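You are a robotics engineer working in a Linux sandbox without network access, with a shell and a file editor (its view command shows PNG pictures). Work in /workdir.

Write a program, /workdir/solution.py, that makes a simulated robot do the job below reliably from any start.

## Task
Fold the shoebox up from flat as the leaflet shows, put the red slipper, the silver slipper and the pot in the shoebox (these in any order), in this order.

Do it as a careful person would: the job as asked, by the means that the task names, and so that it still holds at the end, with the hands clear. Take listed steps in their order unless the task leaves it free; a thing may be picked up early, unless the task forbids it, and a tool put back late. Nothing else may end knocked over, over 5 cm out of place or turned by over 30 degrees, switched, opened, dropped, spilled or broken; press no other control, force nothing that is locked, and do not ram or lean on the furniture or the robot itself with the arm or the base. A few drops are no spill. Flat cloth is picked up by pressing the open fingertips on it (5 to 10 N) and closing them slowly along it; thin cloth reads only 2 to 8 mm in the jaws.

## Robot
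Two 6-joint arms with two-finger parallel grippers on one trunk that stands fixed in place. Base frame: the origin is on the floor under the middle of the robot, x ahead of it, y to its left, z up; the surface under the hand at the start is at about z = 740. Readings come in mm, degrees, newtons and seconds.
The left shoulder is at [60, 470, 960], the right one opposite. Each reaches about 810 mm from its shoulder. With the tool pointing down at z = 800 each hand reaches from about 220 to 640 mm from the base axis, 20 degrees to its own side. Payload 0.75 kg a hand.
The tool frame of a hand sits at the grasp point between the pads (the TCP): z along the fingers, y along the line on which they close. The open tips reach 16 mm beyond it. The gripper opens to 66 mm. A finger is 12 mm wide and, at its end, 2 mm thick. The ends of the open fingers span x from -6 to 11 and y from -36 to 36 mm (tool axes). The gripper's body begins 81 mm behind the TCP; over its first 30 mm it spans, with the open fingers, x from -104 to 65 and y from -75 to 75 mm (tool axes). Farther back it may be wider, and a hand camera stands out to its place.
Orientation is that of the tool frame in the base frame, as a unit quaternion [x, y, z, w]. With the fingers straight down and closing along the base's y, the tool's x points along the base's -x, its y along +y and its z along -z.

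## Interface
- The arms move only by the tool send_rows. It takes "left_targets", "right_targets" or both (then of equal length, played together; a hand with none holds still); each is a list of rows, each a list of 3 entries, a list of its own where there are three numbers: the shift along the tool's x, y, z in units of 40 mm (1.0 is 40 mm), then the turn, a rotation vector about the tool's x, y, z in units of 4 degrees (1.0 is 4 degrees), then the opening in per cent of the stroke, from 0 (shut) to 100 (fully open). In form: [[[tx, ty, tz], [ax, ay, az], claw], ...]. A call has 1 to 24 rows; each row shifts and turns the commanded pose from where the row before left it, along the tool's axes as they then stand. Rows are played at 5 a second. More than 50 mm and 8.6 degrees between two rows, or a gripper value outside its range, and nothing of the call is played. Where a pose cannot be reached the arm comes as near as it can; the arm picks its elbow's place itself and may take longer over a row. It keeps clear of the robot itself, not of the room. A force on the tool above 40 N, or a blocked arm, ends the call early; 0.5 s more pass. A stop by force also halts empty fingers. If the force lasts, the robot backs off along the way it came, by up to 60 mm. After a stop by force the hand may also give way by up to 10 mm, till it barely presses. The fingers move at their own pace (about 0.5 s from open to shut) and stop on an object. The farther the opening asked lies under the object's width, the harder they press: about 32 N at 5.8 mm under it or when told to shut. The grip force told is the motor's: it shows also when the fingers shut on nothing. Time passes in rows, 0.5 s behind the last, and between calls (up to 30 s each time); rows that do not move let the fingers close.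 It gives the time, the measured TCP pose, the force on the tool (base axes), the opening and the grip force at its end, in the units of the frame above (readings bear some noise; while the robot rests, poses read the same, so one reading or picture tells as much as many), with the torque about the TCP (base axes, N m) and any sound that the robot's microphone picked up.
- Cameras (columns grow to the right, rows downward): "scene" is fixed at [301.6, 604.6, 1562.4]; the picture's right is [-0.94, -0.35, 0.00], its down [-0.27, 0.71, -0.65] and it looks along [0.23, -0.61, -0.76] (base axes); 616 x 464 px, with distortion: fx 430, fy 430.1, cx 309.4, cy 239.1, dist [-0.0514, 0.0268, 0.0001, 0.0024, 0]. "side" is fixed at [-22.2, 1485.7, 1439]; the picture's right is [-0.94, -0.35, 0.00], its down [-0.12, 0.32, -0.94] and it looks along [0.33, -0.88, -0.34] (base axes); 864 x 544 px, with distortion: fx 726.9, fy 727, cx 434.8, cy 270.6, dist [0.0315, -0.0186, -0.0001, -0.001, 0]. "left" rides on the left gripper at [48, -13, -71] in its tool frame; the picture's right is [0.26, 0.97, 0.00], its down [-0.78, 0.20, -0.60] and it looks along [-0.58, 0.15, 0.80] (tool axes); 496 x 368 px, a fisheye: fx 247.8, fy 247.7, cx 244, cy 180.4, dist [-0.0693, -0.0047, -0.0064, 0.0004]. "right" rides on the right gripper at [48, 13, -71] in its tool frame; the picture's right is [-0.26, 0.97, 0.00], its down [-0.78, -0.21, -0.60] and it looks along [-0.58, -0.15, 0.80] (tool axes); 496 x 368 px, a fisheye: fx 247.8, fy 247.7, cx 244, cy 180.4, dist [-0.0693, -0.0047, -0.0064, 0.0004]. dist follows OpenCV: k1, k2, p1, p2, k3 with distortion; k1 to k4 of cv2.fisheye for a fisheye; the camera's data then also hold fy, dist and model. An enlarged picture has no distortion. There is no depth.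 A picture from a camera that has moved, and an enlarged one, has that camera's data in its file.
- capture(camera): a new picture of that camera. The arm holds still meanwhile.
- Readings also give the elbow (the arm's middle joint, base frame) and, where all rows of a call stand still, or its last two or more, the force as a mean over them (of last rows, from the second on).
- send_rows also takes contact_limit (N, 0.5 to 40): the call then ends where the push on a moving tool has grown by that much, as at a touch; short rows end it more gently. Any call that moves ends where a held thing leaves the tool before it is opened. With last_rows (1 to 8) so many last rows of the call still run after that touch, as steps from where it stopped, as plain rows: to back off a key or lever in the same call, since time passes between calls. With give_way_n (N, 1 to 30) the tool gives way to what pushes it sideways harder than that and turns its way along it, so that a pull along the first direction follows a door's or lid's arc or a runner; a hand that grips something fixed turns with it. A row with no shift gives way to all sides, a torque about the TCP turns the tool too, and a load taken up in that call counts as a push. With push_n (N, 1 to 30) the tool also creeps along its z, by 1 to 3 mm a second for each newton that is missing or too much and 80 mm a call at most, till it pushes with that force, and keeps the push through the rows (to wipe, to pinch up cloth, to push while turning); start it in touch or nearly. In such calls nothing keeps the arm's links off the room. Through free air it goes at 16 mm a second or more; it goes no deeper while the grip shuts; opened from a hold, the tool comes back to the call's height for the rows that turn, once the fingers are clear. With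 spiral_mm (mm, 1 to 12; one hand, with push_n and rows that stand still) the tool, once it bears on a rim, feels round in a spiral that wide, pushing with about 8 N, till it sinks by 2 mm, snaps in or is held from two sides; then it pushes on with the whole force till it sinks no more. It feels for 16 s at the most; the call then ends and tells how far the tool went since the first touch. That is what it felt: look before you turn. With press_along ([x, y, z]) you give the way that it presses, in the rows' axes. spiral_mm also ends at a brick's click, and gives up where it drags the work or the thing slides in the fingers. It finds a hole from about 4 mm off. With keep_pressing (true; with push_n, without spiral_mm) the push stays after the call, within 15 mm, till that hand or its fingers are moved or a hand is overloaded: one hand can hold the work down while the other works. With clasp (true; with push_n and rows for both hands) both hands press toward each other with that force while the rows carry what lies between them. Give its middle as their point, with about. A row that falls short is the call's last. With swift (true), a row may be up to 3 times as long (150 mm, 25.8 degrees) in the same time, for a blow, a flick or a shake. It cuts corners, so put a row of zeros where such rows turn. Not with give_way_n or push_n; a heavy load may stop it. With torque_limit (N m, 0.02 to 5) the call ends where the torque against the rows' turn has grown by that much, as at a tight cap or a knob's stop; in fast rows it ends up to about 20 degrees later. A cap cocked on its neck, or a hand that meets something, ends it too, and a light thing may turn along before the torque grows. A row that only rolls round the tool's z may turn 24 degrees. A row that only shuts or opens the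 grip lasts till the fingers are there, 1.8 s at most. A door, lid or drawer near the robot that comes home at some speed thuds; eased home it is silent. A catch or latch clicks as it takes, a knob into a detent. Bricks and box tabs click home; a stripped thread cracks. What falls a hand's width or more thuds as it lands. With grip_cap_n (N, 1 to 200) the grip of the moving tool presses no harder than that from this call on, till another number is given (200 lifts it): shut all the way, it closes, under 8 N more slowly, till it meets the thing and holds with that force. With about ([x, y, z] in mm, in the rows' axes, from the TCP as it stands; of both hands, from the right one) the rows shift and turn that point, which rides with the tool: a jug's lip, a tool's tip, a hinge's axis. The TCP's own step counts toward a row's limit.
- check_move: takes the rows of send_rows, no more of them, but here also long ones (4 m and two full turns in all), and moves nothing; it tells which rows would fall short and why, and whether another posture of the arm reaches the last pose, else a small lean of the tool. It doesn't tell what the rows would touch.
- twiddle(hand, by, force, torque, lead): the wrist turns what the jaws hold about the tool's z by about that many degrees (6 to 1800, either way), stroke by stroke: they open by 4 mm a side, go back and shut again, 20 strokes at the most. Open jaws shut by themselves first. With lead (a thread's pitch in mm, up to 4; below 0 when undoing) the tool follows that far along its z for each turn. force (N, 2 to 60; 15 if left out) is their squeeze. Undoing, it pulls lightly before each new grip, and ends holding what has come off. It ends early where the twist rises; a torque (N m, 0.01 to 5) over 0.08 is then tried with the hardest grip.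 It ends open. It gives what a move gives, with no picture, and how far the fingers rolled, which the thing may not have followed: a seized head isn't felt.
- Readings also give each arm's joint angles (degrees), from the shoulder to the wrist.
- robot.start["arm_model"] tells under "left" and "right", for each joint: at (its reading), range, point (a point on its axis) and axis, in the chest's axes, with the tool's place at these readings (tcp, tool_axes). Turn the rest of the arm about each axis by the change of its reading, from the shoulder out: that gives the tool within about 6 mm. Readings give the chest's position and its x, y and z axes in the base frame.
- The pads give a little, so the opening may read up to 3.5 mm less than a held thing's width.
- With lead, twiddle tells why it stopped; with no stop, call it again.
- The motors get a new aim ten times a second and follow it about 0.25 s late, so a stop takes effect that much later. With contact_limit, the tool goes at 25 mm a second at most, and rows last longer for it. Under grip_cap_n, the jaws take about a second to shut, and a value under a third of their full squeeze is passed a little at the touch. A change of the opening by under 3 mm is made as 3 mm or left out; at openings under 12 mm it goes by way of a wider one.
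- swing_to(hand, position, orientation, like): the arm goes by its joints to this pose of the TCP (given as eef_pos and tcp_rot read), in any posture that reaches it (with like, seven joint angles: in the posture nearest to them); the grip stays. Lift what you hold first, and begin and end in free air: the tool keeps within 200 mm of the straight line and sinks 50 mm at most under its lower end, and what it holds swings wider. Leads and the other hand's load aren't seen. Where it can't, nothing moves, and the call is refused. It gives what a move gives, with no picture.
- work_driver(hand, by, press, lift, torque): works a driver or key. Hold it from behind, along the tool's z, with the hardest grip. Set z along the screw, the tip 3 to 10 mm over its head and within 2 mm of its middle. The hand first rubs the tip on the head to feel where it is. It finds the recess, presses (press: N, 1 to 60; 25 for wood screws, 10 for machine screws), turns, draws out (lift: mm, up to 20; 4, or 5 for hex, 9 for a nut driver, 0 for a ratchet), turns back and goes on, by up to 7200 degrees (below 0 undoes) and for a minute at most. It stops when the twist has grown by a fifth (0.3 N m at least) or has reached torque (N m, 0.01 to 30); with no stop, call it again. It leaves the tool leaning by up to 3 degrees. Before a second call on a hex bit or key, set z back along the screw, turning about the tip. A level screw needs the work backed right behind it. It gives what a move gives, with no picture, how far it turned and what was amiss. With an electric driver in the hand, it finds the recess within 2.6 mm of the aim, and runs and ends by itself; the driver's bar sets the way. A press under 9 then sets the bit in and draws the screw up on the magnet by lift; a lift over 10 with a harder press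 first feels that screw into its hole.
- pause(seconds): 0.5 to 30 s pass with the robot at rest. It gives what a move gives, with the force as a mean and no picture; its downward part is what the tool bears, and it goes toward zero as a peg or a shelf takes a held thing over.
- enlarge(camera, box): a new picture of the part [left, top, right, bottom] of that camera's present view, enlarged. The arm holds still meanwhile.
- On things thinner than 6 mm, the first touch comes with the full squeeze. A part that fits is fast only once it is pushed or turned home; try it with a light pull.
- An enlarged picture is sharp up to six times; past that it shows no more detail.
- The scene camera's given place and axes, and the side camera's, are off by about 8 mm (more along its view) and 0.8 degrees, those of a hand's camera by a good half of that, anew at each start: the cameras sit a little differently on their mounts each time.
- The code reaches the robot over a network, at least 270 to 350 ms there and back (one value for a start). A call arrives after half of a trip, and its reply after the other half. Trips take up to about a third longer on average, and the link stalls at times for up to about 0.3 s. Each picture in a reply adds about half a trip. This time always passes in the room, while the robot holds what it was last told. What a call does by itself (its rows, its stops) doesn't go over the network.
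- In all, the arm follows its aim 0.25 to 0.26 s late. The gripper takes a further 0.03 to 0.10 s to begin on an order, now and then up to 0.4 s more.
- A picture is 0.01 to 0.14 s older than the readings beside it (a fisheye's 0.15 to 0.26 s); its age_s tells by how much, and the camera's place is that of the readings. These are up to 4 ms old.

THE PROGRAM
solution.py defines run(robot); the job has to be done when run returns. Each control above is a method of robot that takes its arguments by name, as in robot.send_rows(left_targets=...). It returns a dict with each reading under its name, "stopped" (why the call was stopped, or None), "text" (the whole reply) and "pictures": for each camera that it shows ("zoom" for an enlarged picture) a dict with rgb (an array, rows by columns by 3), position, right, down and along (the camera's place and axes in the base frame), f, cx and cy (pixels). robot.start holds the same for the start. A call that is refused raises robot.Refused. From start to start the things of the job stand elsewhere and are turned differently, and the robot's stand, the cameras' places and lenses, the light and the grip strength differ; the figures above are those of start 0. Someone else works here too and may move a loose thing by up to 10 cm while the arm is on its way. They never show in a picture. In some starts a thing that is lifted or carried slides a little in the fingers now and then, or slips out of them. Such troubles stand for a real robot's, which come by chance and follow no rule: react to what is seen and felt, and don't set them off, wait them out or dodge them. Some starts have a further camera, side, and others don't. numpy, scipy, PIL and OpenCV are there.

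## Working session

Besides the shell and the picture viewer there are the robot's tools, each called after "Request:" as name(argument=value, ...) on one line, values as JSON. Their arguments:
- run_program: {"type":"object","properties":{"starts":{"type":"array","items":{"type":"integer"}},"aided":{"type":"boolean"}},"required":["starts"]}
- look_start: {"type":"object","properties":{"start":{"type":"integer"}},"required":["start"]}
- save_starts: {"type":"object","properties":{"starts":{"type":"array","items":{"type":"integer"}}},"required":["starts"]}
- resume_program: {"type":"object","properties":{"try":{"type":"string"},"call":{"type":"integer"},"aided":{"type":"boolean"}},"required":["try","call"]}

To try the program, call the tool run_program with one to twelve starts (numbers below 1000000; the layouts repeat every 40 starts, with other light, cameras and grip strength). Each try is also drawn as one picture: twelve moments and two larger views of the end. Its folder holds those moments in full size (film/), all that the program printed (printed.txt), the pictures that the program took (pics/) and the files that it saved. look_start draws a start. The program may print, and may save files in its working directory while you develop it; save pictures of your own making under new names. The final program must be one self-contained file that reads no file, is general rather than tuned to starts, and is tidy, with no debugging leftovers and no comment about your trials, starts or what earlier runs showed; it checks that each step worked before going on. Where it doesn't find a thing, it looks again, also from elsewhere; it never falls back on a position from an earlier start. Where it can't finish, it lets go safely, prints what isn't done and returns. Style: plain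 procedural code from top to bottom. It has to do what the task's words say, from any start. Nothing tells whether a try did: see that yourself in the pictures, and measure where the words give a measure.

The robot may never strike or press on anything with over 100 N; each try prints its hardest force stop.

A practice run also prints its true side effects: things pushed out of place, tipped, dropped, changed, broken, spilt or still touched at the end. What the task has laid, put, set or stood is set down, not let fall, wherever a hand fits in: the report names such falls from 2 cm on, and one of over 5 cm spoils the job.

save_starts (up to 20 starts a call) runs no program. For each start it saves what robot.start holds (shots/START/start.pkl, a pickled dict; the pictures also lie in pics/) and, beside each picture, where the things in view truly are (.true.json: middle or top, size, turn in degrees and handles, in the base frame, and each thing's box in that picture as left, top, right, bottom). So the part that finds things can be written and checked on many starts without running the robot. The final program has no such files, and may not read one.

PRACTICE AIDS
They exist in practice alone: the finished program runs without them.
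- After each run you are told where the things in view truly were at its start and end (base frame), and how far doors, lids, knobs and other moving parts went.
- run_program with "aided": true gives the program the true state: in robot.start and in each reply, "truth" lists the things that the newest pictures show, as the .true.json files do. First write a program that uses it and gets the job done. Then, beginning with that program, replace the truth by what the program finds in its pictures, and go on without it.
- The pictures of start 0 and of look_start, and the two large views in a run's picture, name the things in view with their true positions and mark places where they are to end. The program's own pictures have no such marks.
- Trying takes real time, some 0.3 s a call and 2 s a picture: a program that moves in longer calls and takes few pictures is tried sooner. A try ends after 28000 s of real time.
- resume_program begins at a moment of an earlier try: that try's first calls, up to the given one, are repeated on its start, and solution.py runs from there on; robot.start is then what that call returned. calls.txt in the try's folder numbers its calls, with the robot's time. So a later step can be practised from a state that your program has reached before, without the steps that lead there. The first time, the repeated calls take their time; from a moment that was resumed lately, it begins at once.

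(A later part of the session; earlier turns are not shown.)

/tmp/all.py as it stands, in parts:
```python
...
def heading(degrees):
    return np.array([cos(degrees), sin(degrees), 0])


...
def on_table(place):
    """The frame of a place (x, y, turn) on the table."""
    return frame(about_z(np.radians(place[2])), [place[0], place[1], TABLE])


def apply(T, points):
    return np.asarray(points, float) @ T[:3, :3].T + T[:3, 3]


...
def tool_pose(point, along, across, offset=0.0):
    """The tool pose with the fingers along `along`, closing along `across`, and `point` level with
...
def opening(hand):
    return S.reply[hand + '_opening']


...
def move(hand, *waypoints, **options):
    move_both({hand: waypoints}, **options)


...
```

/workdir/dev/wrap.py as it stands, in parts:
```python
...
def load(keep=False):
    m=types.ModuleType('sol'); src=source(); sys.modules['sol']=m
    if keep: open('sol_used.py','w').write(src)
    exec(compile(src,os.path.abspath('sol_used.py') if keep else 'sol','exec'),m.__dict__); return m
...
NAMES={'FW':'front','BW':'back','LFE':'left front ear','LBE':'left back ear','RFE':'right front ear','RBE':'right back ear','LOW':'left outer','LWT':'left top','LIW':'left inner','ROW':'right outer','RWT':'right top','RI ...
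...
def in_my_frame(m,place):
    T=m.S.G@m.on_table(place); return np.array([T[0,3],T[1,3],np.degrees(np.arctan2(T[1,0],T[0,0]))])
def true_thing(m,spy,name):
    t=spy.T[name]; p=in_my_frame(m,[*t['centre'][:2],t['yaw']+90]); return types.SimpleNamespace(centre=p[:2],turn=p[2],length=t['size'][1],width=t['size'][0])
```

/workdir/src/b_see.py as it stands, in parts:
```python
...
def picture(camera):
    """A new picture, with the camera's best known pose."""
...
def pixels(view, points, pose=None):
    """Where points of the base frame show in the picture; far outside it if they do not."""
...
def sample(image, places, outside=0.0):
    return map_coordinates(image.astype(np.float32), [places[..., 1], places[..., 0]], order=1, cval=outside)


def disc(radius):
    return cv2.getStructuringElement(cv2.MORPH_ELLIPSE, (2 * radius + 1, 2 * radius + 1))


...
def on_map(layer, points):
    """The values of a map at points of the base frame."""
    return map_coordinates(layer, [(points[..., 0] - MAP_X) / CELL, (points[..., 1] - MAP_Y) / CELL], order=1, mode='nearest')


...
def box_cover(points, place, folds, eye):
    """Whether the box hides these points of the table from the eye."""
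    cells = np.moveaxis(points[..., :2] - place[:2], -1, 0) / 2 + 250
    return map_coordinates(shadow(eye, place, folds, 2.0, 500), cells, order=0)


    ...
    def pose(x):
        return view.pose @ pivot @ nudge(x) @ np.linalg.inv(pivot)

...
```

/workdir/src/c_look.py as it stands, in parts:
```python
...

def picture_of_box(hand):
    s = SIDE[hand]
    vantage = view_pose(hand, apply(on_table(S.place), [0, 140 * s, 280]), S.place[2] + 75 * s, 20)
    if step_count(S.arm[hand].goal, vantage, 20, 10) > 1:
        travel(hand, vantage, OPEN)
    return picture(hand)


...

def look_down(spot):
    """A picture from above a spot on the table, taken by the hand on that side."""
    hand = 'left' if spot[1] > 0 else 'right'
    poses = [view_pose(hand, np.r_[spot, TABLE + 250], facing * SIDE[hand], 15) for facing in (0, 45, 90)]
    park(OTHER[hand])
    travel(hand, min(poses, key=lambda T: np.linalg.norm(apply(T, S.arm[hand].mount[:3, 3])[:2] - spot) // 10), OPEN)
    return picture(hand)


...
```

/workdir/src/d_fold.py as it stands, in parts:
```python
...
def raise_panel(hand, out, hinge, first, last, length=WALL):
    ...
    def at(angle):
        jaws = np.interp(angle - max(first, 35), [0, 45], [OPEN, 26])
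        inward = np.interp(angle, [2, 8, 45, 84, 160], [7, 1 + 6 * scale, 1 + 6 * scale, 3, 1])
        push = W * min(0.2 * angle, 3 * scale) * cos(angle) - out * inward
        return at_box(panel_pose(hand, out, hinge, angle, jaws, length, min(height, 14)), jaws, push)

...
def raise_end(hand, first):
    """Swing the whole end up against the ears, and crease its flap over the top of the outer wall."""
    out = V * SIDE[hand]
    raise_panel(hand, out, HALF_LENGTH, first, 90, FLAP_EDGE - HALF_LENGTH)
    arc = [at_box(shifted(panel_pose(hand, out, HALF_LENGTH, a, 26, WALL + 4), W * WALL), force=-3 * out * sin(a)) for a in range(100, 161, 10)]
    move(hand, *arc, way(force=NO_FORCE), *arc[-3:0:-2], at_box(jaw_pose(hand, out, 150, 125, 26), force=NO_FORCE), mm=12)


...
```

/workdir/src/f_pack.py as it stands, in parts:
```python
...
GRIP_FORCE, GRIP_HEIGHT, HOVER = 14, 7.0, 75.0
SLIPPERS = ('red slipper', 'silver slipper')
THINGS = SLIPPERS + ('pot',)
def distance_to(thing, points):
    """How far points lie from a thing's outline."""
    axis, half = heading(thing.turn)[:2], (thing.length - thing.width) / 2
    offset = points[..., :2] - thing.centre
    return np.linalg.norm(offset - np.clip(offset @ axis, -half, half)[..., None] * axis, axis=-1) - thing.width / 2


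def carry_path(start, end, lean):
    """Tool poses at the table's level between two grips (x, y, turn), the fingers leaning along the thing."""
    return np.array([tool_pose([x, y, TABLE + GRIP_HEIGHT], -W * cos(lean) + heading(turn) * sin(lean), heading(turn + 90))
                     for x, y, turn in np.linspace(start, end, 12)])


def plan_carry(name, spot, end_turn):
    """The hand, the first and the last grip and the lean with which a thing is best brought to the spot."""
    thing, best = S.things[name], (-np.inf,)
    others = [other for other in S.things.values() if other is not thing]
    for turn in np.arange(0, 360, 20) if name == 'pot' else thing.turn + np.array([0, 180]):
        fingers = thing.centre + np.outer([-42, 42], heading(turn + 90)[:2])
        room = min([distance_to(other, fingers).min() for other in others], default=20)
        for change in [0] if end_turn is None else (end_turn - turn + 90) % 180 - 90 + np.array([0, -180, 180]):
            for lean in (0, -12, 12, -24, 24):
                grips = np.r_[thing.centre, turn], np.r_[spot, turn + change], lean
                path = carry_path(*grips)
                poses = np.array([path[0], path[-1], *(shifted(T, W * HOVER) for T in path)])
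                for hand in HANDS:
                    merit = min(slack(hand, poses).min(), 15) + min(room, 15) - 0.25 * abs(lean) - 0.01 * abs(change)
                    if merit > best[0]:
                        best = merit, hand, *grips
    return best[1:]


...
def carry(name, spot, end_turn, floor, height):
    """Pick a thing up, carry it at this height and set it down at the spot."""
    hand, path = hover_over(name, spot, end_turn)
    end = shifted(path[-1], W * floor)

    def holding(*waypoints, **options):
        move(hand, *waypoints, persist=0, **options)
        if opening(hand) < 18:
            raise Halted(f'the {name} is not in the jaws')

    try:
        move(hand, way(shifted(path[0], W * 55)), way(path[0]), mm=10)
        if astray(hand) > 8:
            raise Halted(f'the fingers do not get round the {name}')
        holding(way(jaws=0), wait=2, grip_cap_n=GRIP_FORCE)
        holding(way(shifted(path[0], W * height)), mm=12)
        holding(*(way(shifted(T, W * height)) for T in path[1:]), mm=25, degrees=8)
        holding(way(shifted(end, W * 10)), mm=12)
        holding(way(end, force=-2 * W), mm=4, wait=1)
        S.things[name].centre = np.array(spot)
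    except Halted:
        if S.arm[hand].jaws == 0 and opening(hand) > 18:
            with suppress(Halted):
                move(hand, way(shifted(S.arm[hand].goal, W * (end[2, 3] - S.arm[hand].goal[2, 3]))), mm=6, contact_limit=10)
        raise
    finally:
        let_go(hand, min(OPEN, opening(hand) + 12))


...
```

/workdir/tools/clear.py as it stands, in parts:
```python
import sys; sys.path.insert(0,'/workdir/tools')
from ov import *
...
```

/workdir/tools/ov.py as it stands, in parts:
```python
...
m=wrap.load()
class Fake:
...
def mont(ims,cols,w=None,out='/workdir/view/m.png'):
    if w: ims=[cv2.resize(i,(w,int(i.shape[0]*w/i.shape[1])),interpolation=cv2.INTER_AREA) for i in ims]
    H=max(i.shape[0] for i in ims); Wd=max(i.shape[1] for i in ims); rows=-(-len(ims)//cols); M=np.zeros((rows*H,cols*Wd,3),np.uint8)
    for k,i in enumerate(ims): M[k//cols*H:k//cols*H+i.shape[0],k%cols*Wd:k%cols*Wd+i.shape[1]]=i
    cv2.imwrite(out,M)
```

View /workdir/view/m.png

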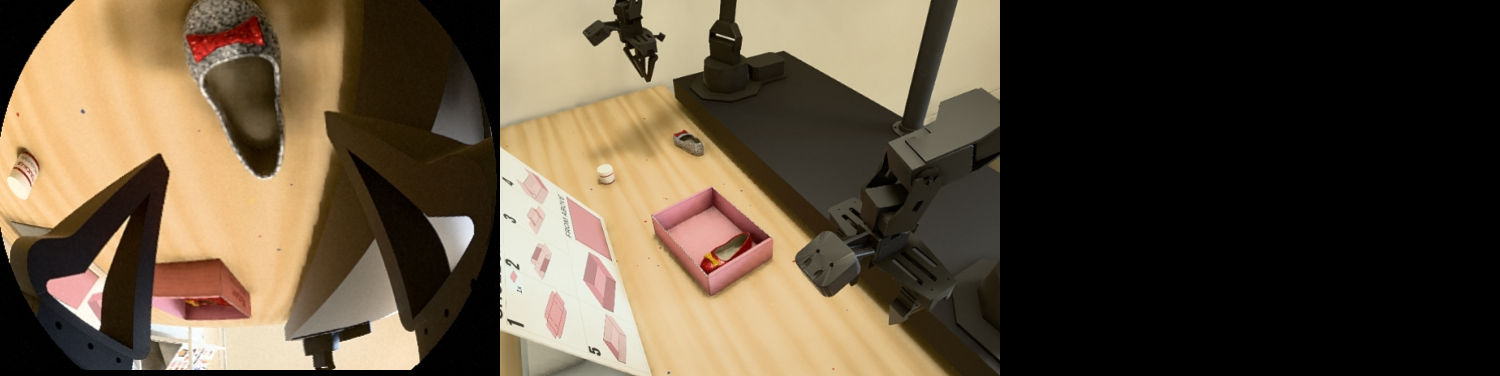

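```bash
cd /workdir; python3 - <<'E'
import re
def sub(f,a,b):
    s=open(f).read(); assert s.count(a)==1,(f,a,s.count(a)); open(f,'w').write(s.replace(a,b))
sub('src/d_fold.py',"jaws = np.interp(angle - max(first, 35), [0, 45], [OPEN, 26])","jaws = np.interp(angle - max(first, 55), [0, 35], [OPEN, 26])")
sub('src/d_fold.py',"W * WALL), force=-3 * out * sin(a)) for a","W * WALL), 26, -3 * out * sin(a)) for a")
sub('src/f_pack.py','''    """Tool poses at the table's level between two grips (x, y, turn), the fingers leaning along the thing."""
    return np.array([tool_pose([x, y, TABLE + GRIP_HEIGHT], -W * cos(lean) + heading(turn) * sin(lean), heading(turn + 90))
                     for x, y, turn in np.linspace(start, end, 12)])
''','''    """Tool poses at the table's level between two grips (x, y, turn), the fingers leaning along and across the thing."""
    along, across = np.tan(np.radians(lean))
    return np.array([tool_pose([x, y, TABLE + GRIP_HEIGHT + 15 * abs(across)], heading(turn) * along + heading(turn + 90) * across - W,
                               heading(turn + 90)) for x, y, turn in np.linspace(start, end, 12)])
''')
sub('src/f_pack.py',"for lean in (0, -12, 12, -24, 24):","for lean in LEANS:")
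sub('src/f_pack.py',"- 0.25 * abs(lean) -","- np.abs(lean) @ [0.25, 0.8] -")
sub('src/f_pack.py',"SLIPPERS = (","LEANS = [(along, across) for along in (0, -12, 12, -24, 24) for across in (0, -8, 8, -16, 16)]\nSLIPPERS = (")
sub('src/f_pack.py','''        if S.arm[hand].jaws == 0 and opening(hand) > 18:
            with suppress(Halted):
                move(hand,''','''        with suppress(Halted):
            if S.arm[hand].jaws == 0:
                holding(way(), wait=3)
                move(hand,''')
E
cat > /tmp/v.py <<'E'
import sys; sys.path.insert(0,'/workdir/tools')
from ov import *
import glob
run=sys.argv[1]; ims=[]
for f in sorted(glob.glob(f'/workdir/runs/{run}/shot_*.pkl')):
    n=int(f[-8:-4]); d=pickle.load(open(f,'rb'))
    if d['tag'].startswith('picture_of_box'):
        im=d['pic']['rgb'][...,::-1].copy(); cv2.putText(im,str(n),(5,20),0,.7,(0,255,0),2); ims.append(im)
print(len(ims)); mont([ims[int(k)] for k in sys.argv[2:]],4)
E
python3 /tmp/v.py 043_start13 0 1 3 4 6 7 8 9 10 12 14 16
```

```text
20
```

View /workdir/view/m.png

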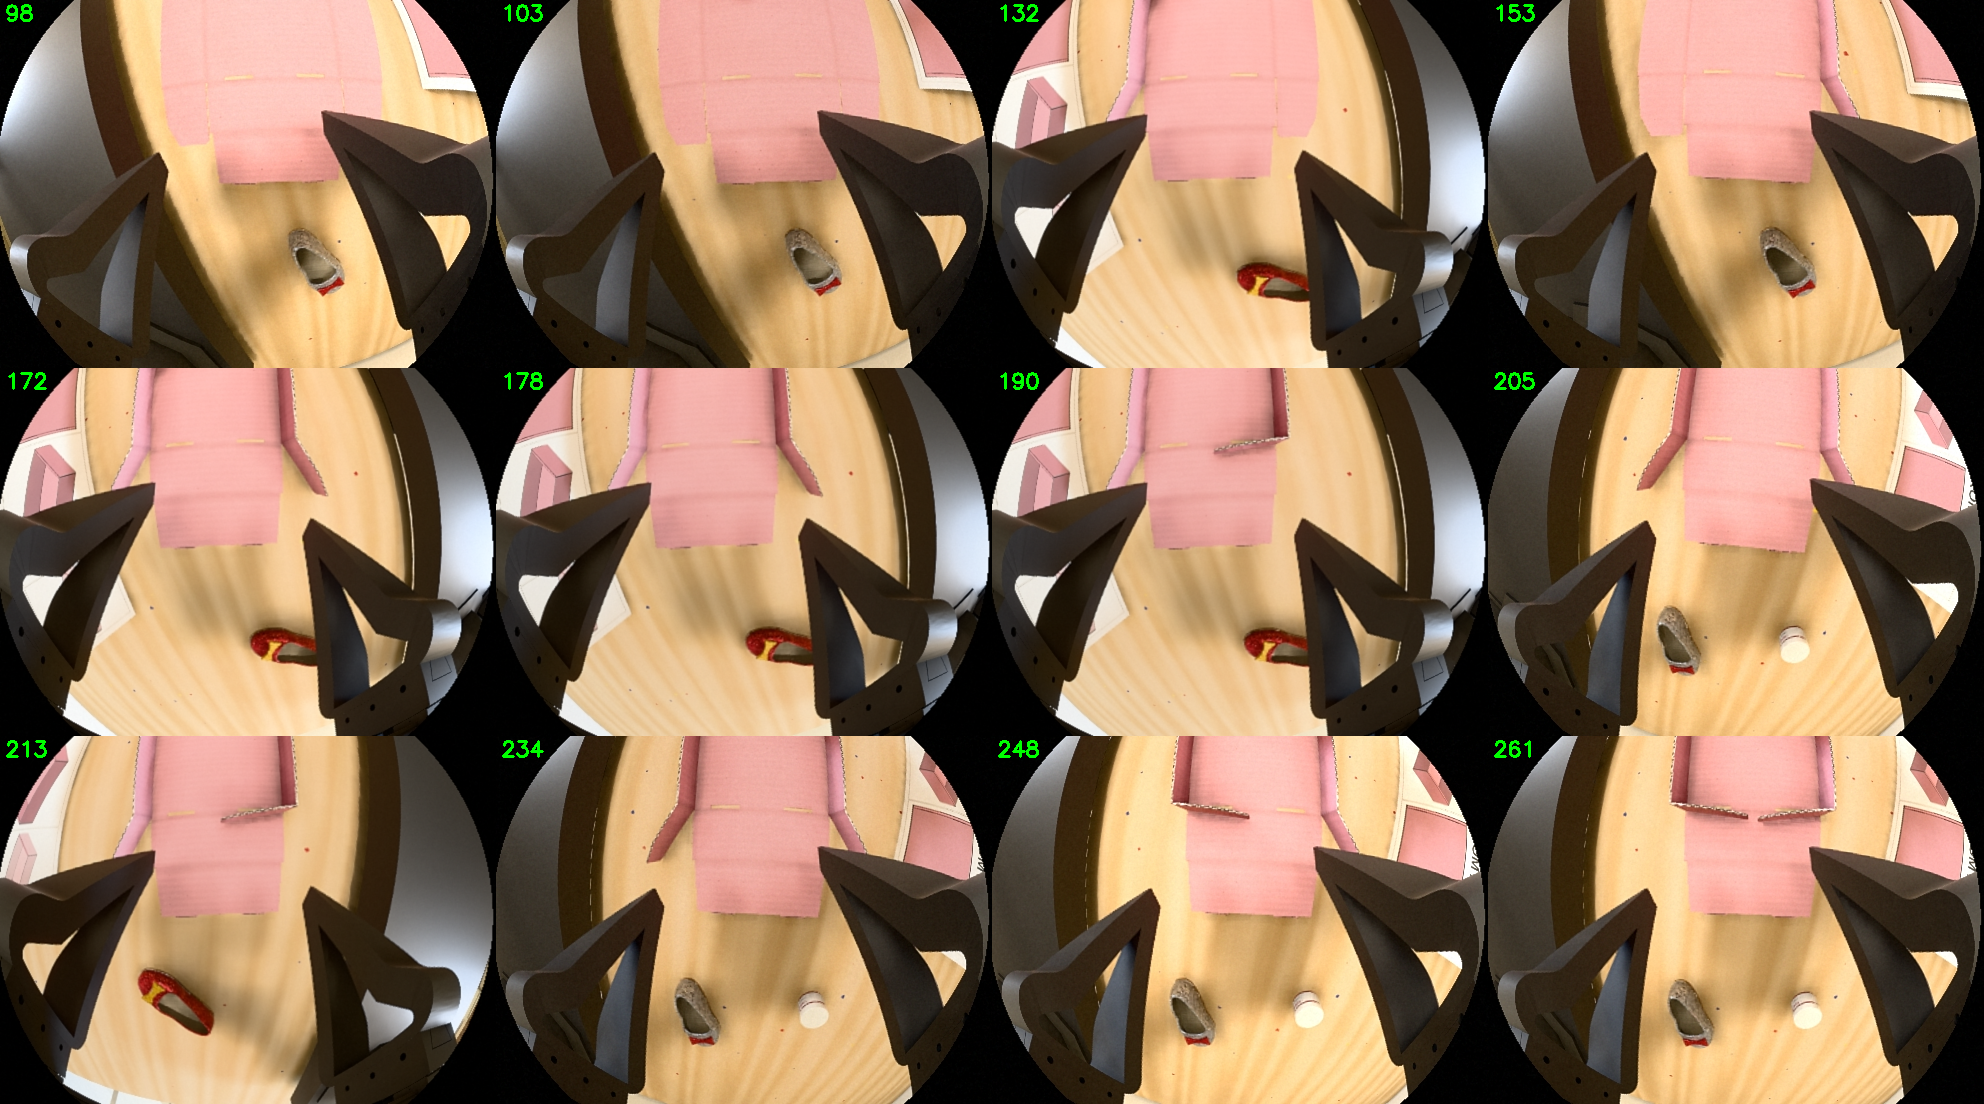

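```bash
cd /workdir; cat > /tmp/v.py <<'E'
import sys; sys.path.insert(0,'/workdir/tools')
from ov import *
import glob
ims=[]
for run,ks in (('043_start24',(0,3,9,11,13)),('043_start8',(1,2,8,11,13)),('038_start39',(0,1,2,3,4))):
  L=[]
  for f in sorted(glob.glob(f'/workdir/runs/{run}/shot_*.pkl')):
    n=int(f[-8:-4]); d=pickle.load(open(f,'rb'))
    if d['tag'].startswith(('look_down','hover')):
        im=d['pic']['rgb'][...,::-1].copy(); cv2.putText(im,str(n),(5,20),0,.7,(0,255,0),2); L.append(im)
  print(run,len(L)); ims+=[L[min(len(L)-1,k+(len(L)-14 if k>7 else 0))] for k in ks]
mont(ims,5,390)
E
python3 /tmp/v.py; python3 - <<'E'
import cv2,numpy as np
ims=[cv2.resize(cv2.imread(f'/workdir/shots/{k}/pics/000_scene.png'),(200,150),interpolation=cv2.INTER_AREA) for k in range(40)]
cv2.imwrite('/workdir/view/m2.png',np.vstack([np.hstack(ims[i*8:i*8+8]) for i in range(5)]))
E
```

```text
043_start24 17
043_start8 17
038_start39 7
```

View /workdir/view/m.png

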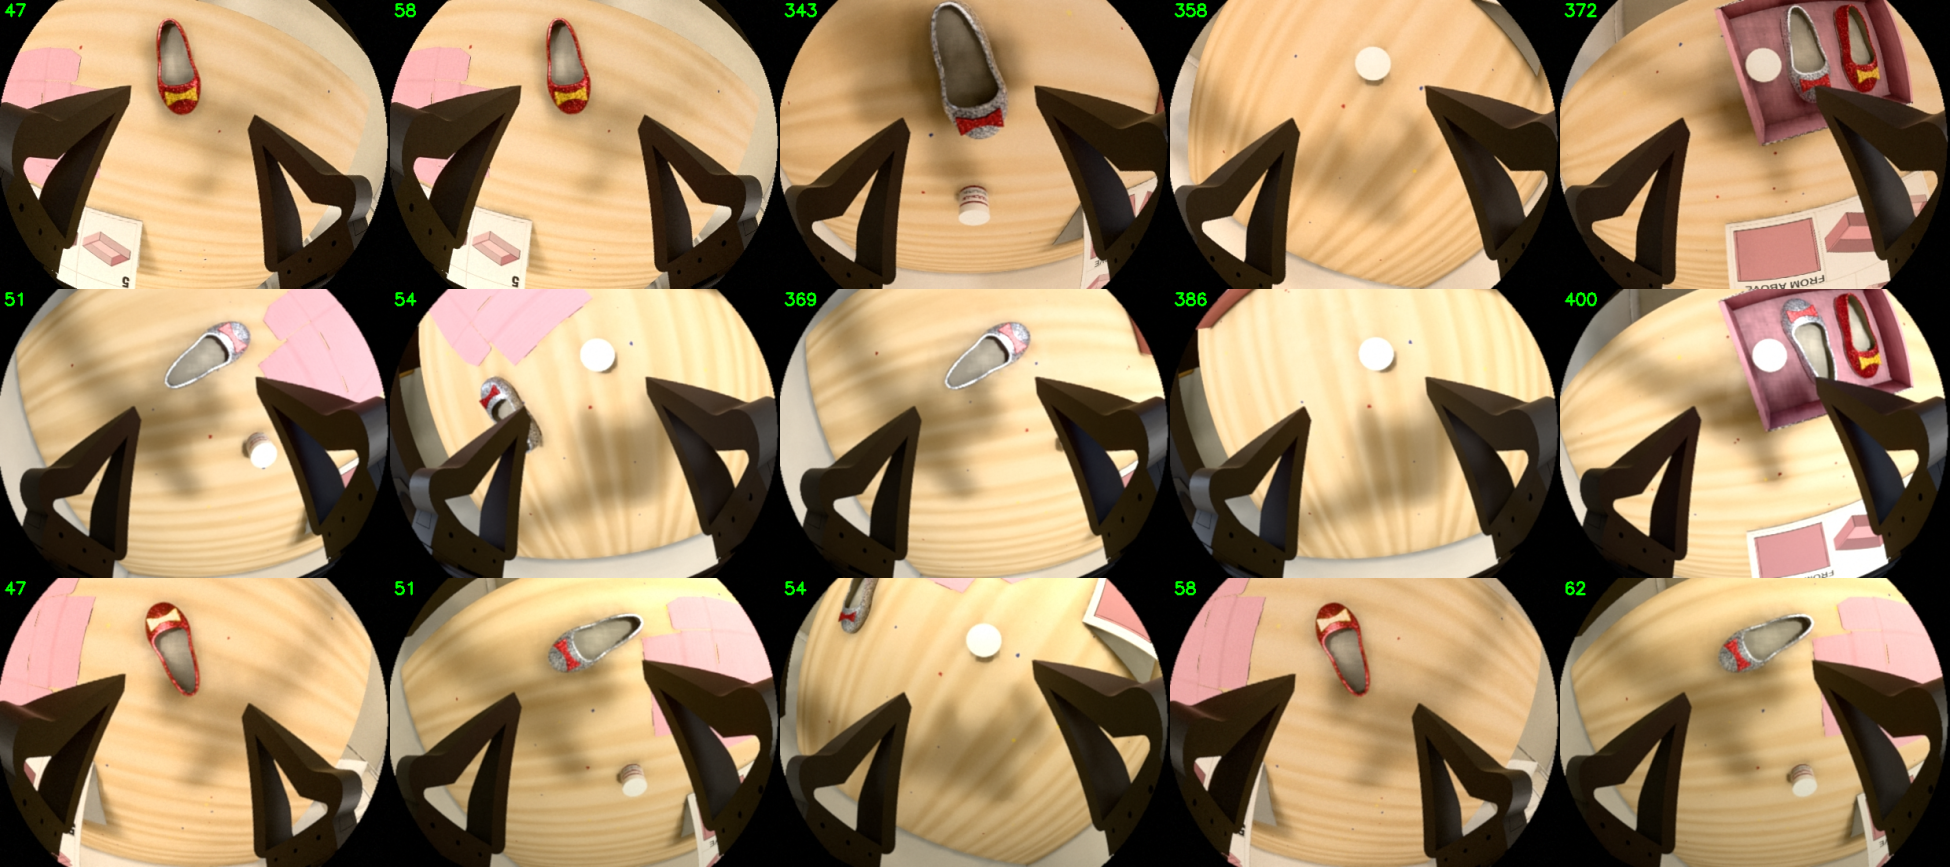

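View /workdir/view/m2.png

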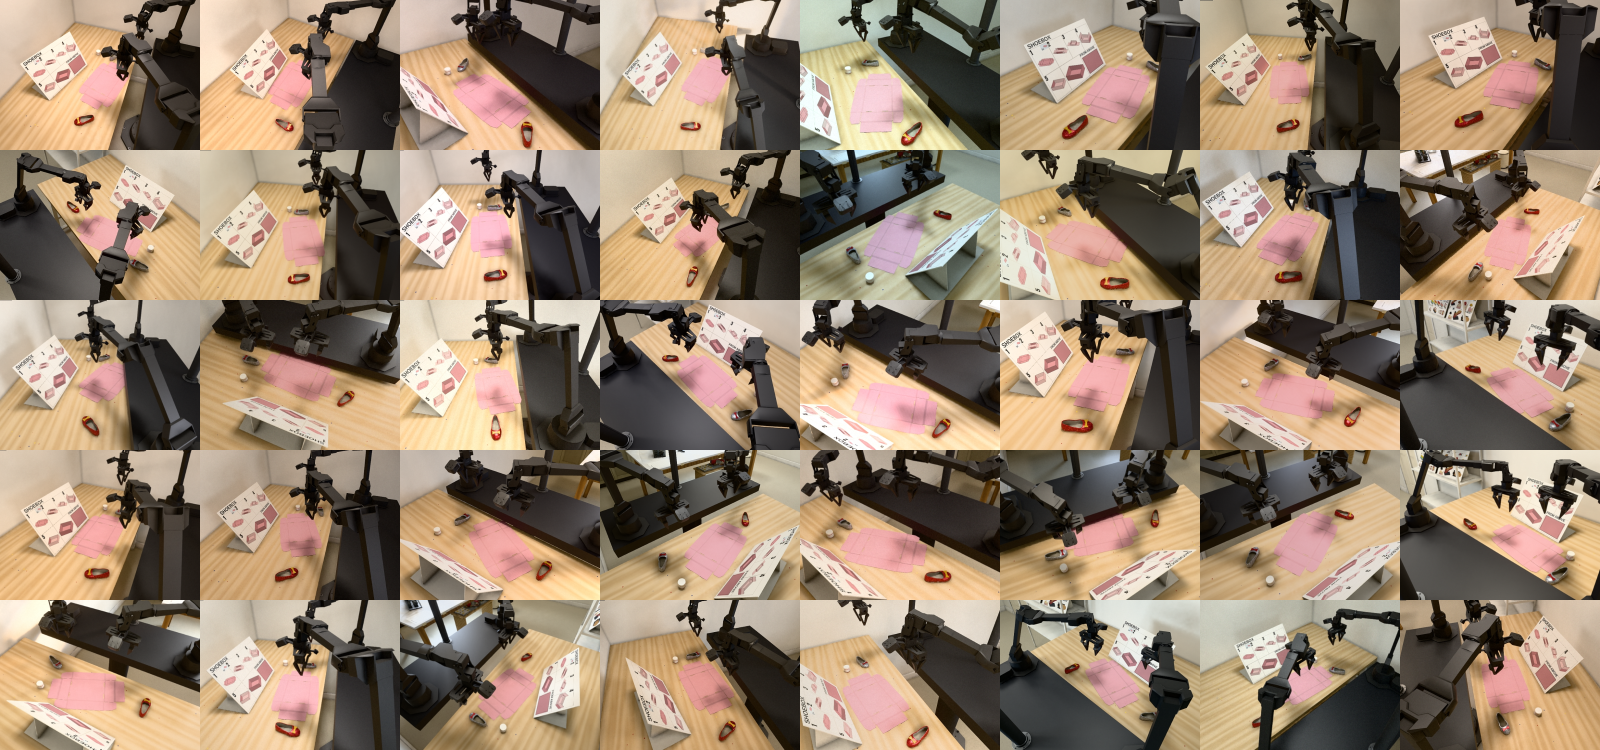

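```bash
cd /workdir; cat > tools/ds.py <<'E'
"""dataset of hand-camera shots with truth in my frame"""
import sys; sys.path.insert(0,'/workdir/tools')
from ov import *
import glob,os,copy
def runs(*pats): return [os.path.basename(p) for pat in pats for p in sorted(glob.glob(f'/workdir/runs/{pat}_start*'))]
def shots(run,tags=None):
    files=sorted(glob.glob(f'/workdir/runs/{run}/shot_*.pkl')); late=None; D=[]
    for f in files:
        d=pickle.load(open(f,'rb')); d['S']=pickle.loads(d['S']); D.append(d)
        if late is None and 'G' in d['S']: late=d['S']
    for d in D:
        if d['camera']=='scene' or (tags and not d['tag'].startswith(tags)): continue
        st=d['S'] if 'G' in d['S'] else late
        if st is None: continue
        vars(m.S).clear(); vars(m.S).update(copy.deepcopy(st)); m.S.robot=Fake(d['pic'],d['camera']); v=m.picture(d['camera'])
        sp=types.SimpleNamespace(T=d['T'])
        d['things']={n:wrap.true_thing(m,sp,n) for n in m.THINGS if n in d['T']}
        d['z']={n:d['T'][n]['centre'][2] for n in d['things']}
        d['myplace']=wrap.in_my_frame(m,d['place']); d['myfolds']={k:0. for k in m.PANELS if k!='floor'}|{wrap.NAMES[k]:x for k,x in d['folds'].items()}
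        d['run']=run
        yield v,d
E
cat > /tmp/v.py <<'E'
import sys; sys.path.insert(0,'/workdir/tools')
from ds import *
import matplotlib; matplotlib.use('Agg'); import matplotlib.pyplot as plt
R=runs('038','043','037','036'); print(R)
fig,ax=plt.subplots(3,4,figsize=(18,12)); ax=ax.ravel(); k=0
rng=np.random.default_rng(0)
for run in R:
    if run in('038_start2','038_start24','036_start2','036_start24'): continue
    C={c:[] for c in('wood','pink','silver slipper','pot','red slipper')}
    try:
      for v,d in shots(run):
        S=m.S; i,j=np.indices((150,150)); eye=v.pose[:3,3]
        P=np.stack([eye[0]+(i-75)*3,eye[1]+(j-75)*3,0*i+740.],-1); px=m.pixels(v,P)
        ok=m.sample(S.arm[v.camera].clear_view&v.lit,px)>.99
        L=np.stack([m.sample(v.light[...,c],px) for c in range(3)],-1)
        cov=m.box_cover(P,d['myplace'],d['myfolds'],eye)>0
        dist=np.min([m.distance_to(t,P) for t in d['things'].values()],0)
        wood=ok&(m.on_map(S.inside_table,P)>20)&(m.on_map(S.off_leaflet,P)>40)&(cv2.dilate(np.uint8(cov),m.disc(3))==0)&(dist>40)
        if wood.sum()<300: continue
        w=np.median(L[wood],0)
        def add(c,x):
            if len(x): C[c].append((x-w)[rng.integers(len(x),size=40)])
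        add('wood',L[wood]); add('pink',L[ok&(cv2.erode(np.uint8(cov),m.disc(2))>0)&(dist>40)])
        for n,t in d['things'].items():
            if d['z'][n]>770: continue
            Q=P+[0,0,39 if n=='pot' else 20]; px=m.pixels(v,Q); ok2=(m.sample(S.arm[v.camera].clear_view,px)>.99)&(m.distance_to(t,Q)<(-6 if n=='pot' else -12))
            add(n,np.stack([m.sample(v.light[...,c],px[ok2]) for c in range(3)],-1))
    except Exception as e: print(run,repr(e)); continue
    if not C['wood']: continue
    for c,col in zip(C,('y','m','k','b','r')):
        if C[c]: x=np.concatenate(C[c]); ax[k].plot(x[:,0]-x[:,1],x[:,1]-x[:,2],col+'.',ms=2)
    ax[k].set_title(run); ax[k].set_xlim(-.4,.8); ax[k].set_ylim(-.7,.4); ax[k].grid(); k+=1
    if k==12: break
plt.tight_layout(); plt.savefig('/workdir/view/m.png',dpi=85)
E
python3 /tmp/v.py
```

```text
Traceback (most recent call last):
  File "/tmp/v.py", line 3, in <module>
    import matplotlib; matplotlib.use('Agg'); import matplotlib.pyplot as plt
    ^^^^^^^^^^^^^^^^^
ModuleNotFoundError: No module named 'matplotlib'
```

```bash
cd /workdir; python3 - <<'E'
s=open('/tmp/v.py').read()
s=s.replace("import matplotlib; matplotlib.use('Agg'); import matplotlib.pyplot as plt\n","").replace("fig,ax=plt.subplots(3,4,figsize=(18,12)); ax=ax.ravel(); k=0","ims=[]; k=0")
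s=s[:s.index("    for c,col in zip(C,")]+'''    im=np.full((330,360,3),255,np.uint8)
    for g in np.arange(-1,1,.1):
        c=(0,0,0) if abs(g)<.01 else (225,225,225); cv2.line(im,(int((g+.4)*300),0),(int((g+.4)*300),330),c); cv2.line(im,(0,int((.4-g)*300)),(360,int((.4-g)*300)),c)
    for c,col in zip(C,((0,190,220),(255,0,255),(0,0,0),(255,100,0),(0,0,255))):
        if C[c]:
            x=np.concatenate(C[c])
            for a,b in zip(x[:,0]-x[:,1],x[:,1]-x[:,2]): cv2.circle(im,(int((a+.4)*300),int((.4-b)*300)),1 if c=='pot' else 0,col,-1)
    cv2.putText(im,run,(190,20),0,.5,(0,0,0)); ims.append(im)
mont(ims,4)
'''
open('/tmp/v.py','w').write(s)
E
python3 /tmp/v.py
```

```text
['038_start13', '038_start2', '038_start24', '038_start39', '043_start13', '043_start2', '043_start24', '043_start8', '037_start10', '037_start12', '037_start2', '037_start33', '036_start13', '036_start2', '036_start24', '036_start39', '036_start8']
```

View /workdir/view/m.png

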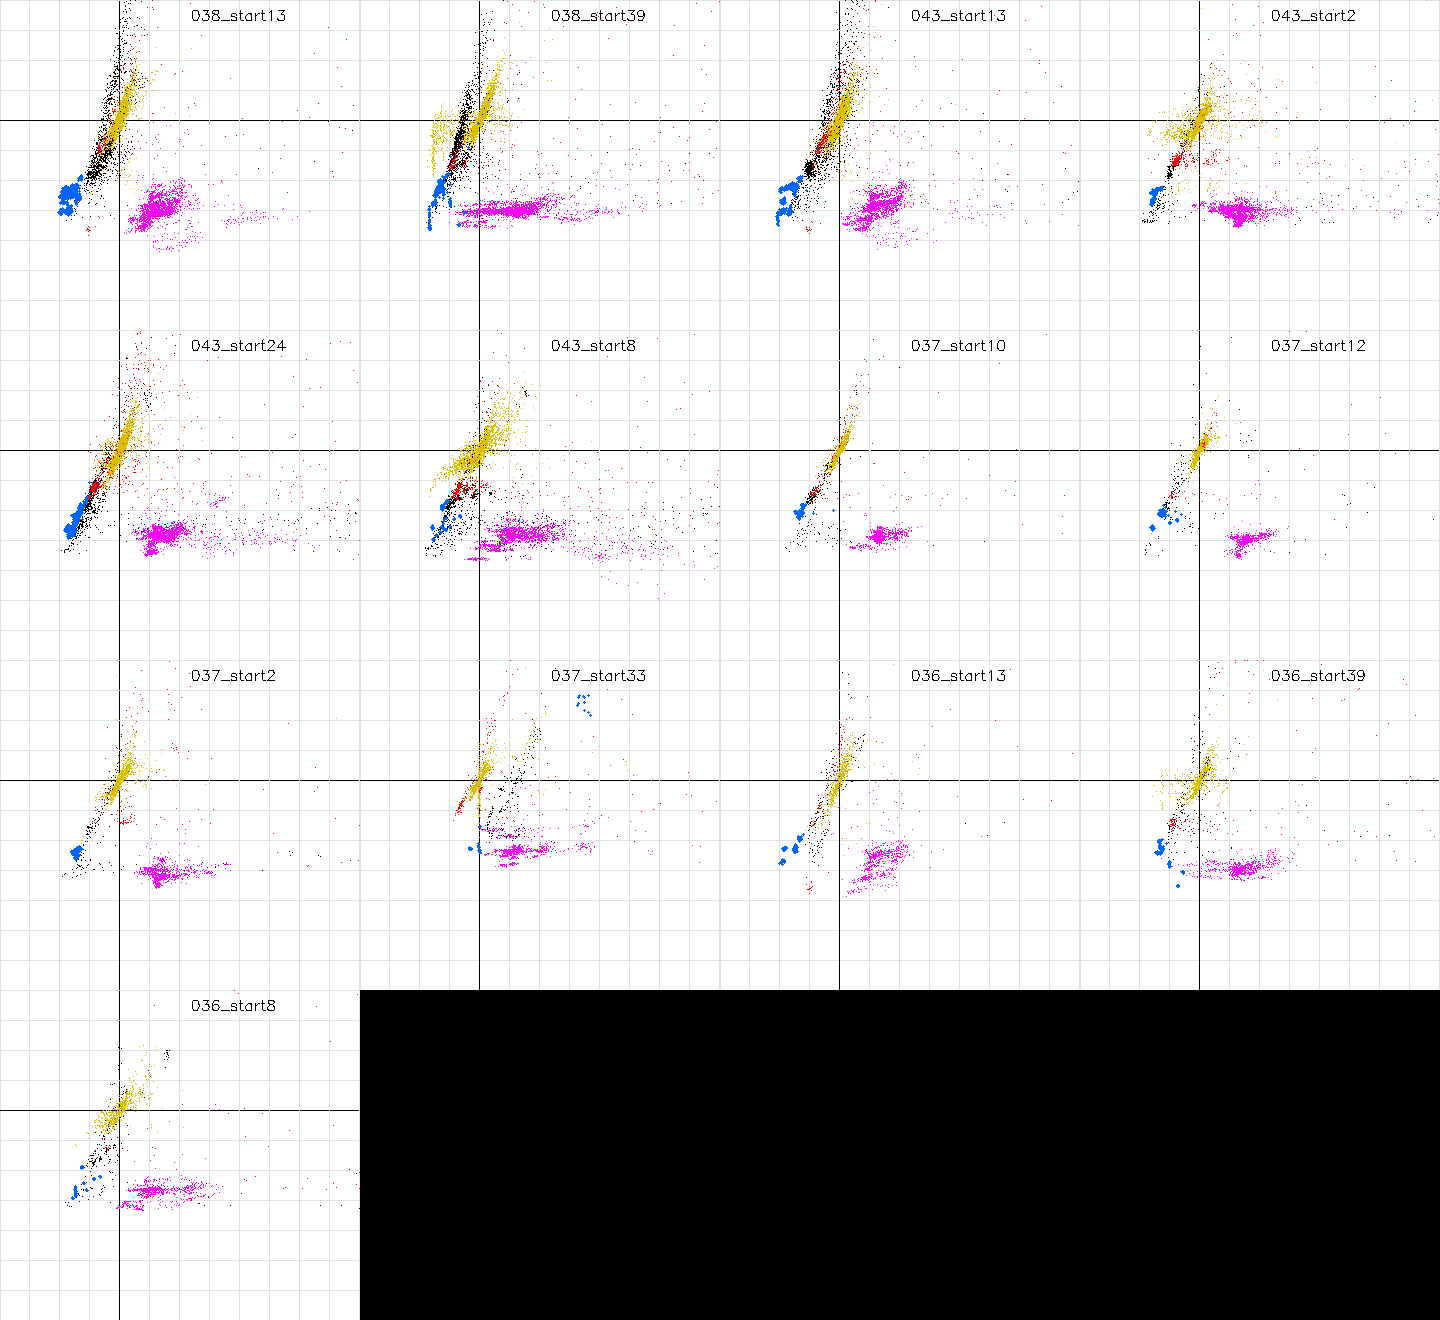

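```bash
cd /workdir; cat > /tmp/v.py <<'E'
import sys; sys.path.insert(0,'/workdir/tools')
from ds import *
ims=[]
for run in ('043_start24','043_start8','043_start13'):
    c=0
    for v,d in shots(run,('look_down','hover','picture_of_box')):
        for n,t in d['things'].items():
            if n=='pot': continue
            off=v.pose[:2,3]-t.centre; r=np.linalg.norm(off)
            if (r<15 and c<2) or (d['tag'].startswith('hover') and r<70 and c==2) or (c==3 and d['tag'].startswith('picture') and r<260):
                i,j=np.indices((220,480)); P=m.apply(m.on_table([*t.centre,t.turn]),np.stack([(j-240)/3,(110-i)/3,0*i+18],-1)); px=m.pixels(v,P)
                im=np.stack([m.sample(v.lens['rgb'][...,k],px) for k in (2,1,0)],-1).astype(np.uint8).copy()
                for g in range(-60,61,20): cv2.line(im,(240+3*g,0),(240+3*g,220),(0,200,0))
                for g in (-27,0,27): cv2.line(im,(0,110+3*g),(480,110+3*g),(0,200,0))
                e=m.apply(np.linalg.inv(m.on_table([*t.centre,t.turn])),v.pose[:3,3])
                cv2.putText(im,str(e.round()),(5,15),0,.5,(255,0,0),1); ims.append(im); c+=1
mont(ims,4)
E
python3 /tmp/v.py
```

```text
(no output)
```

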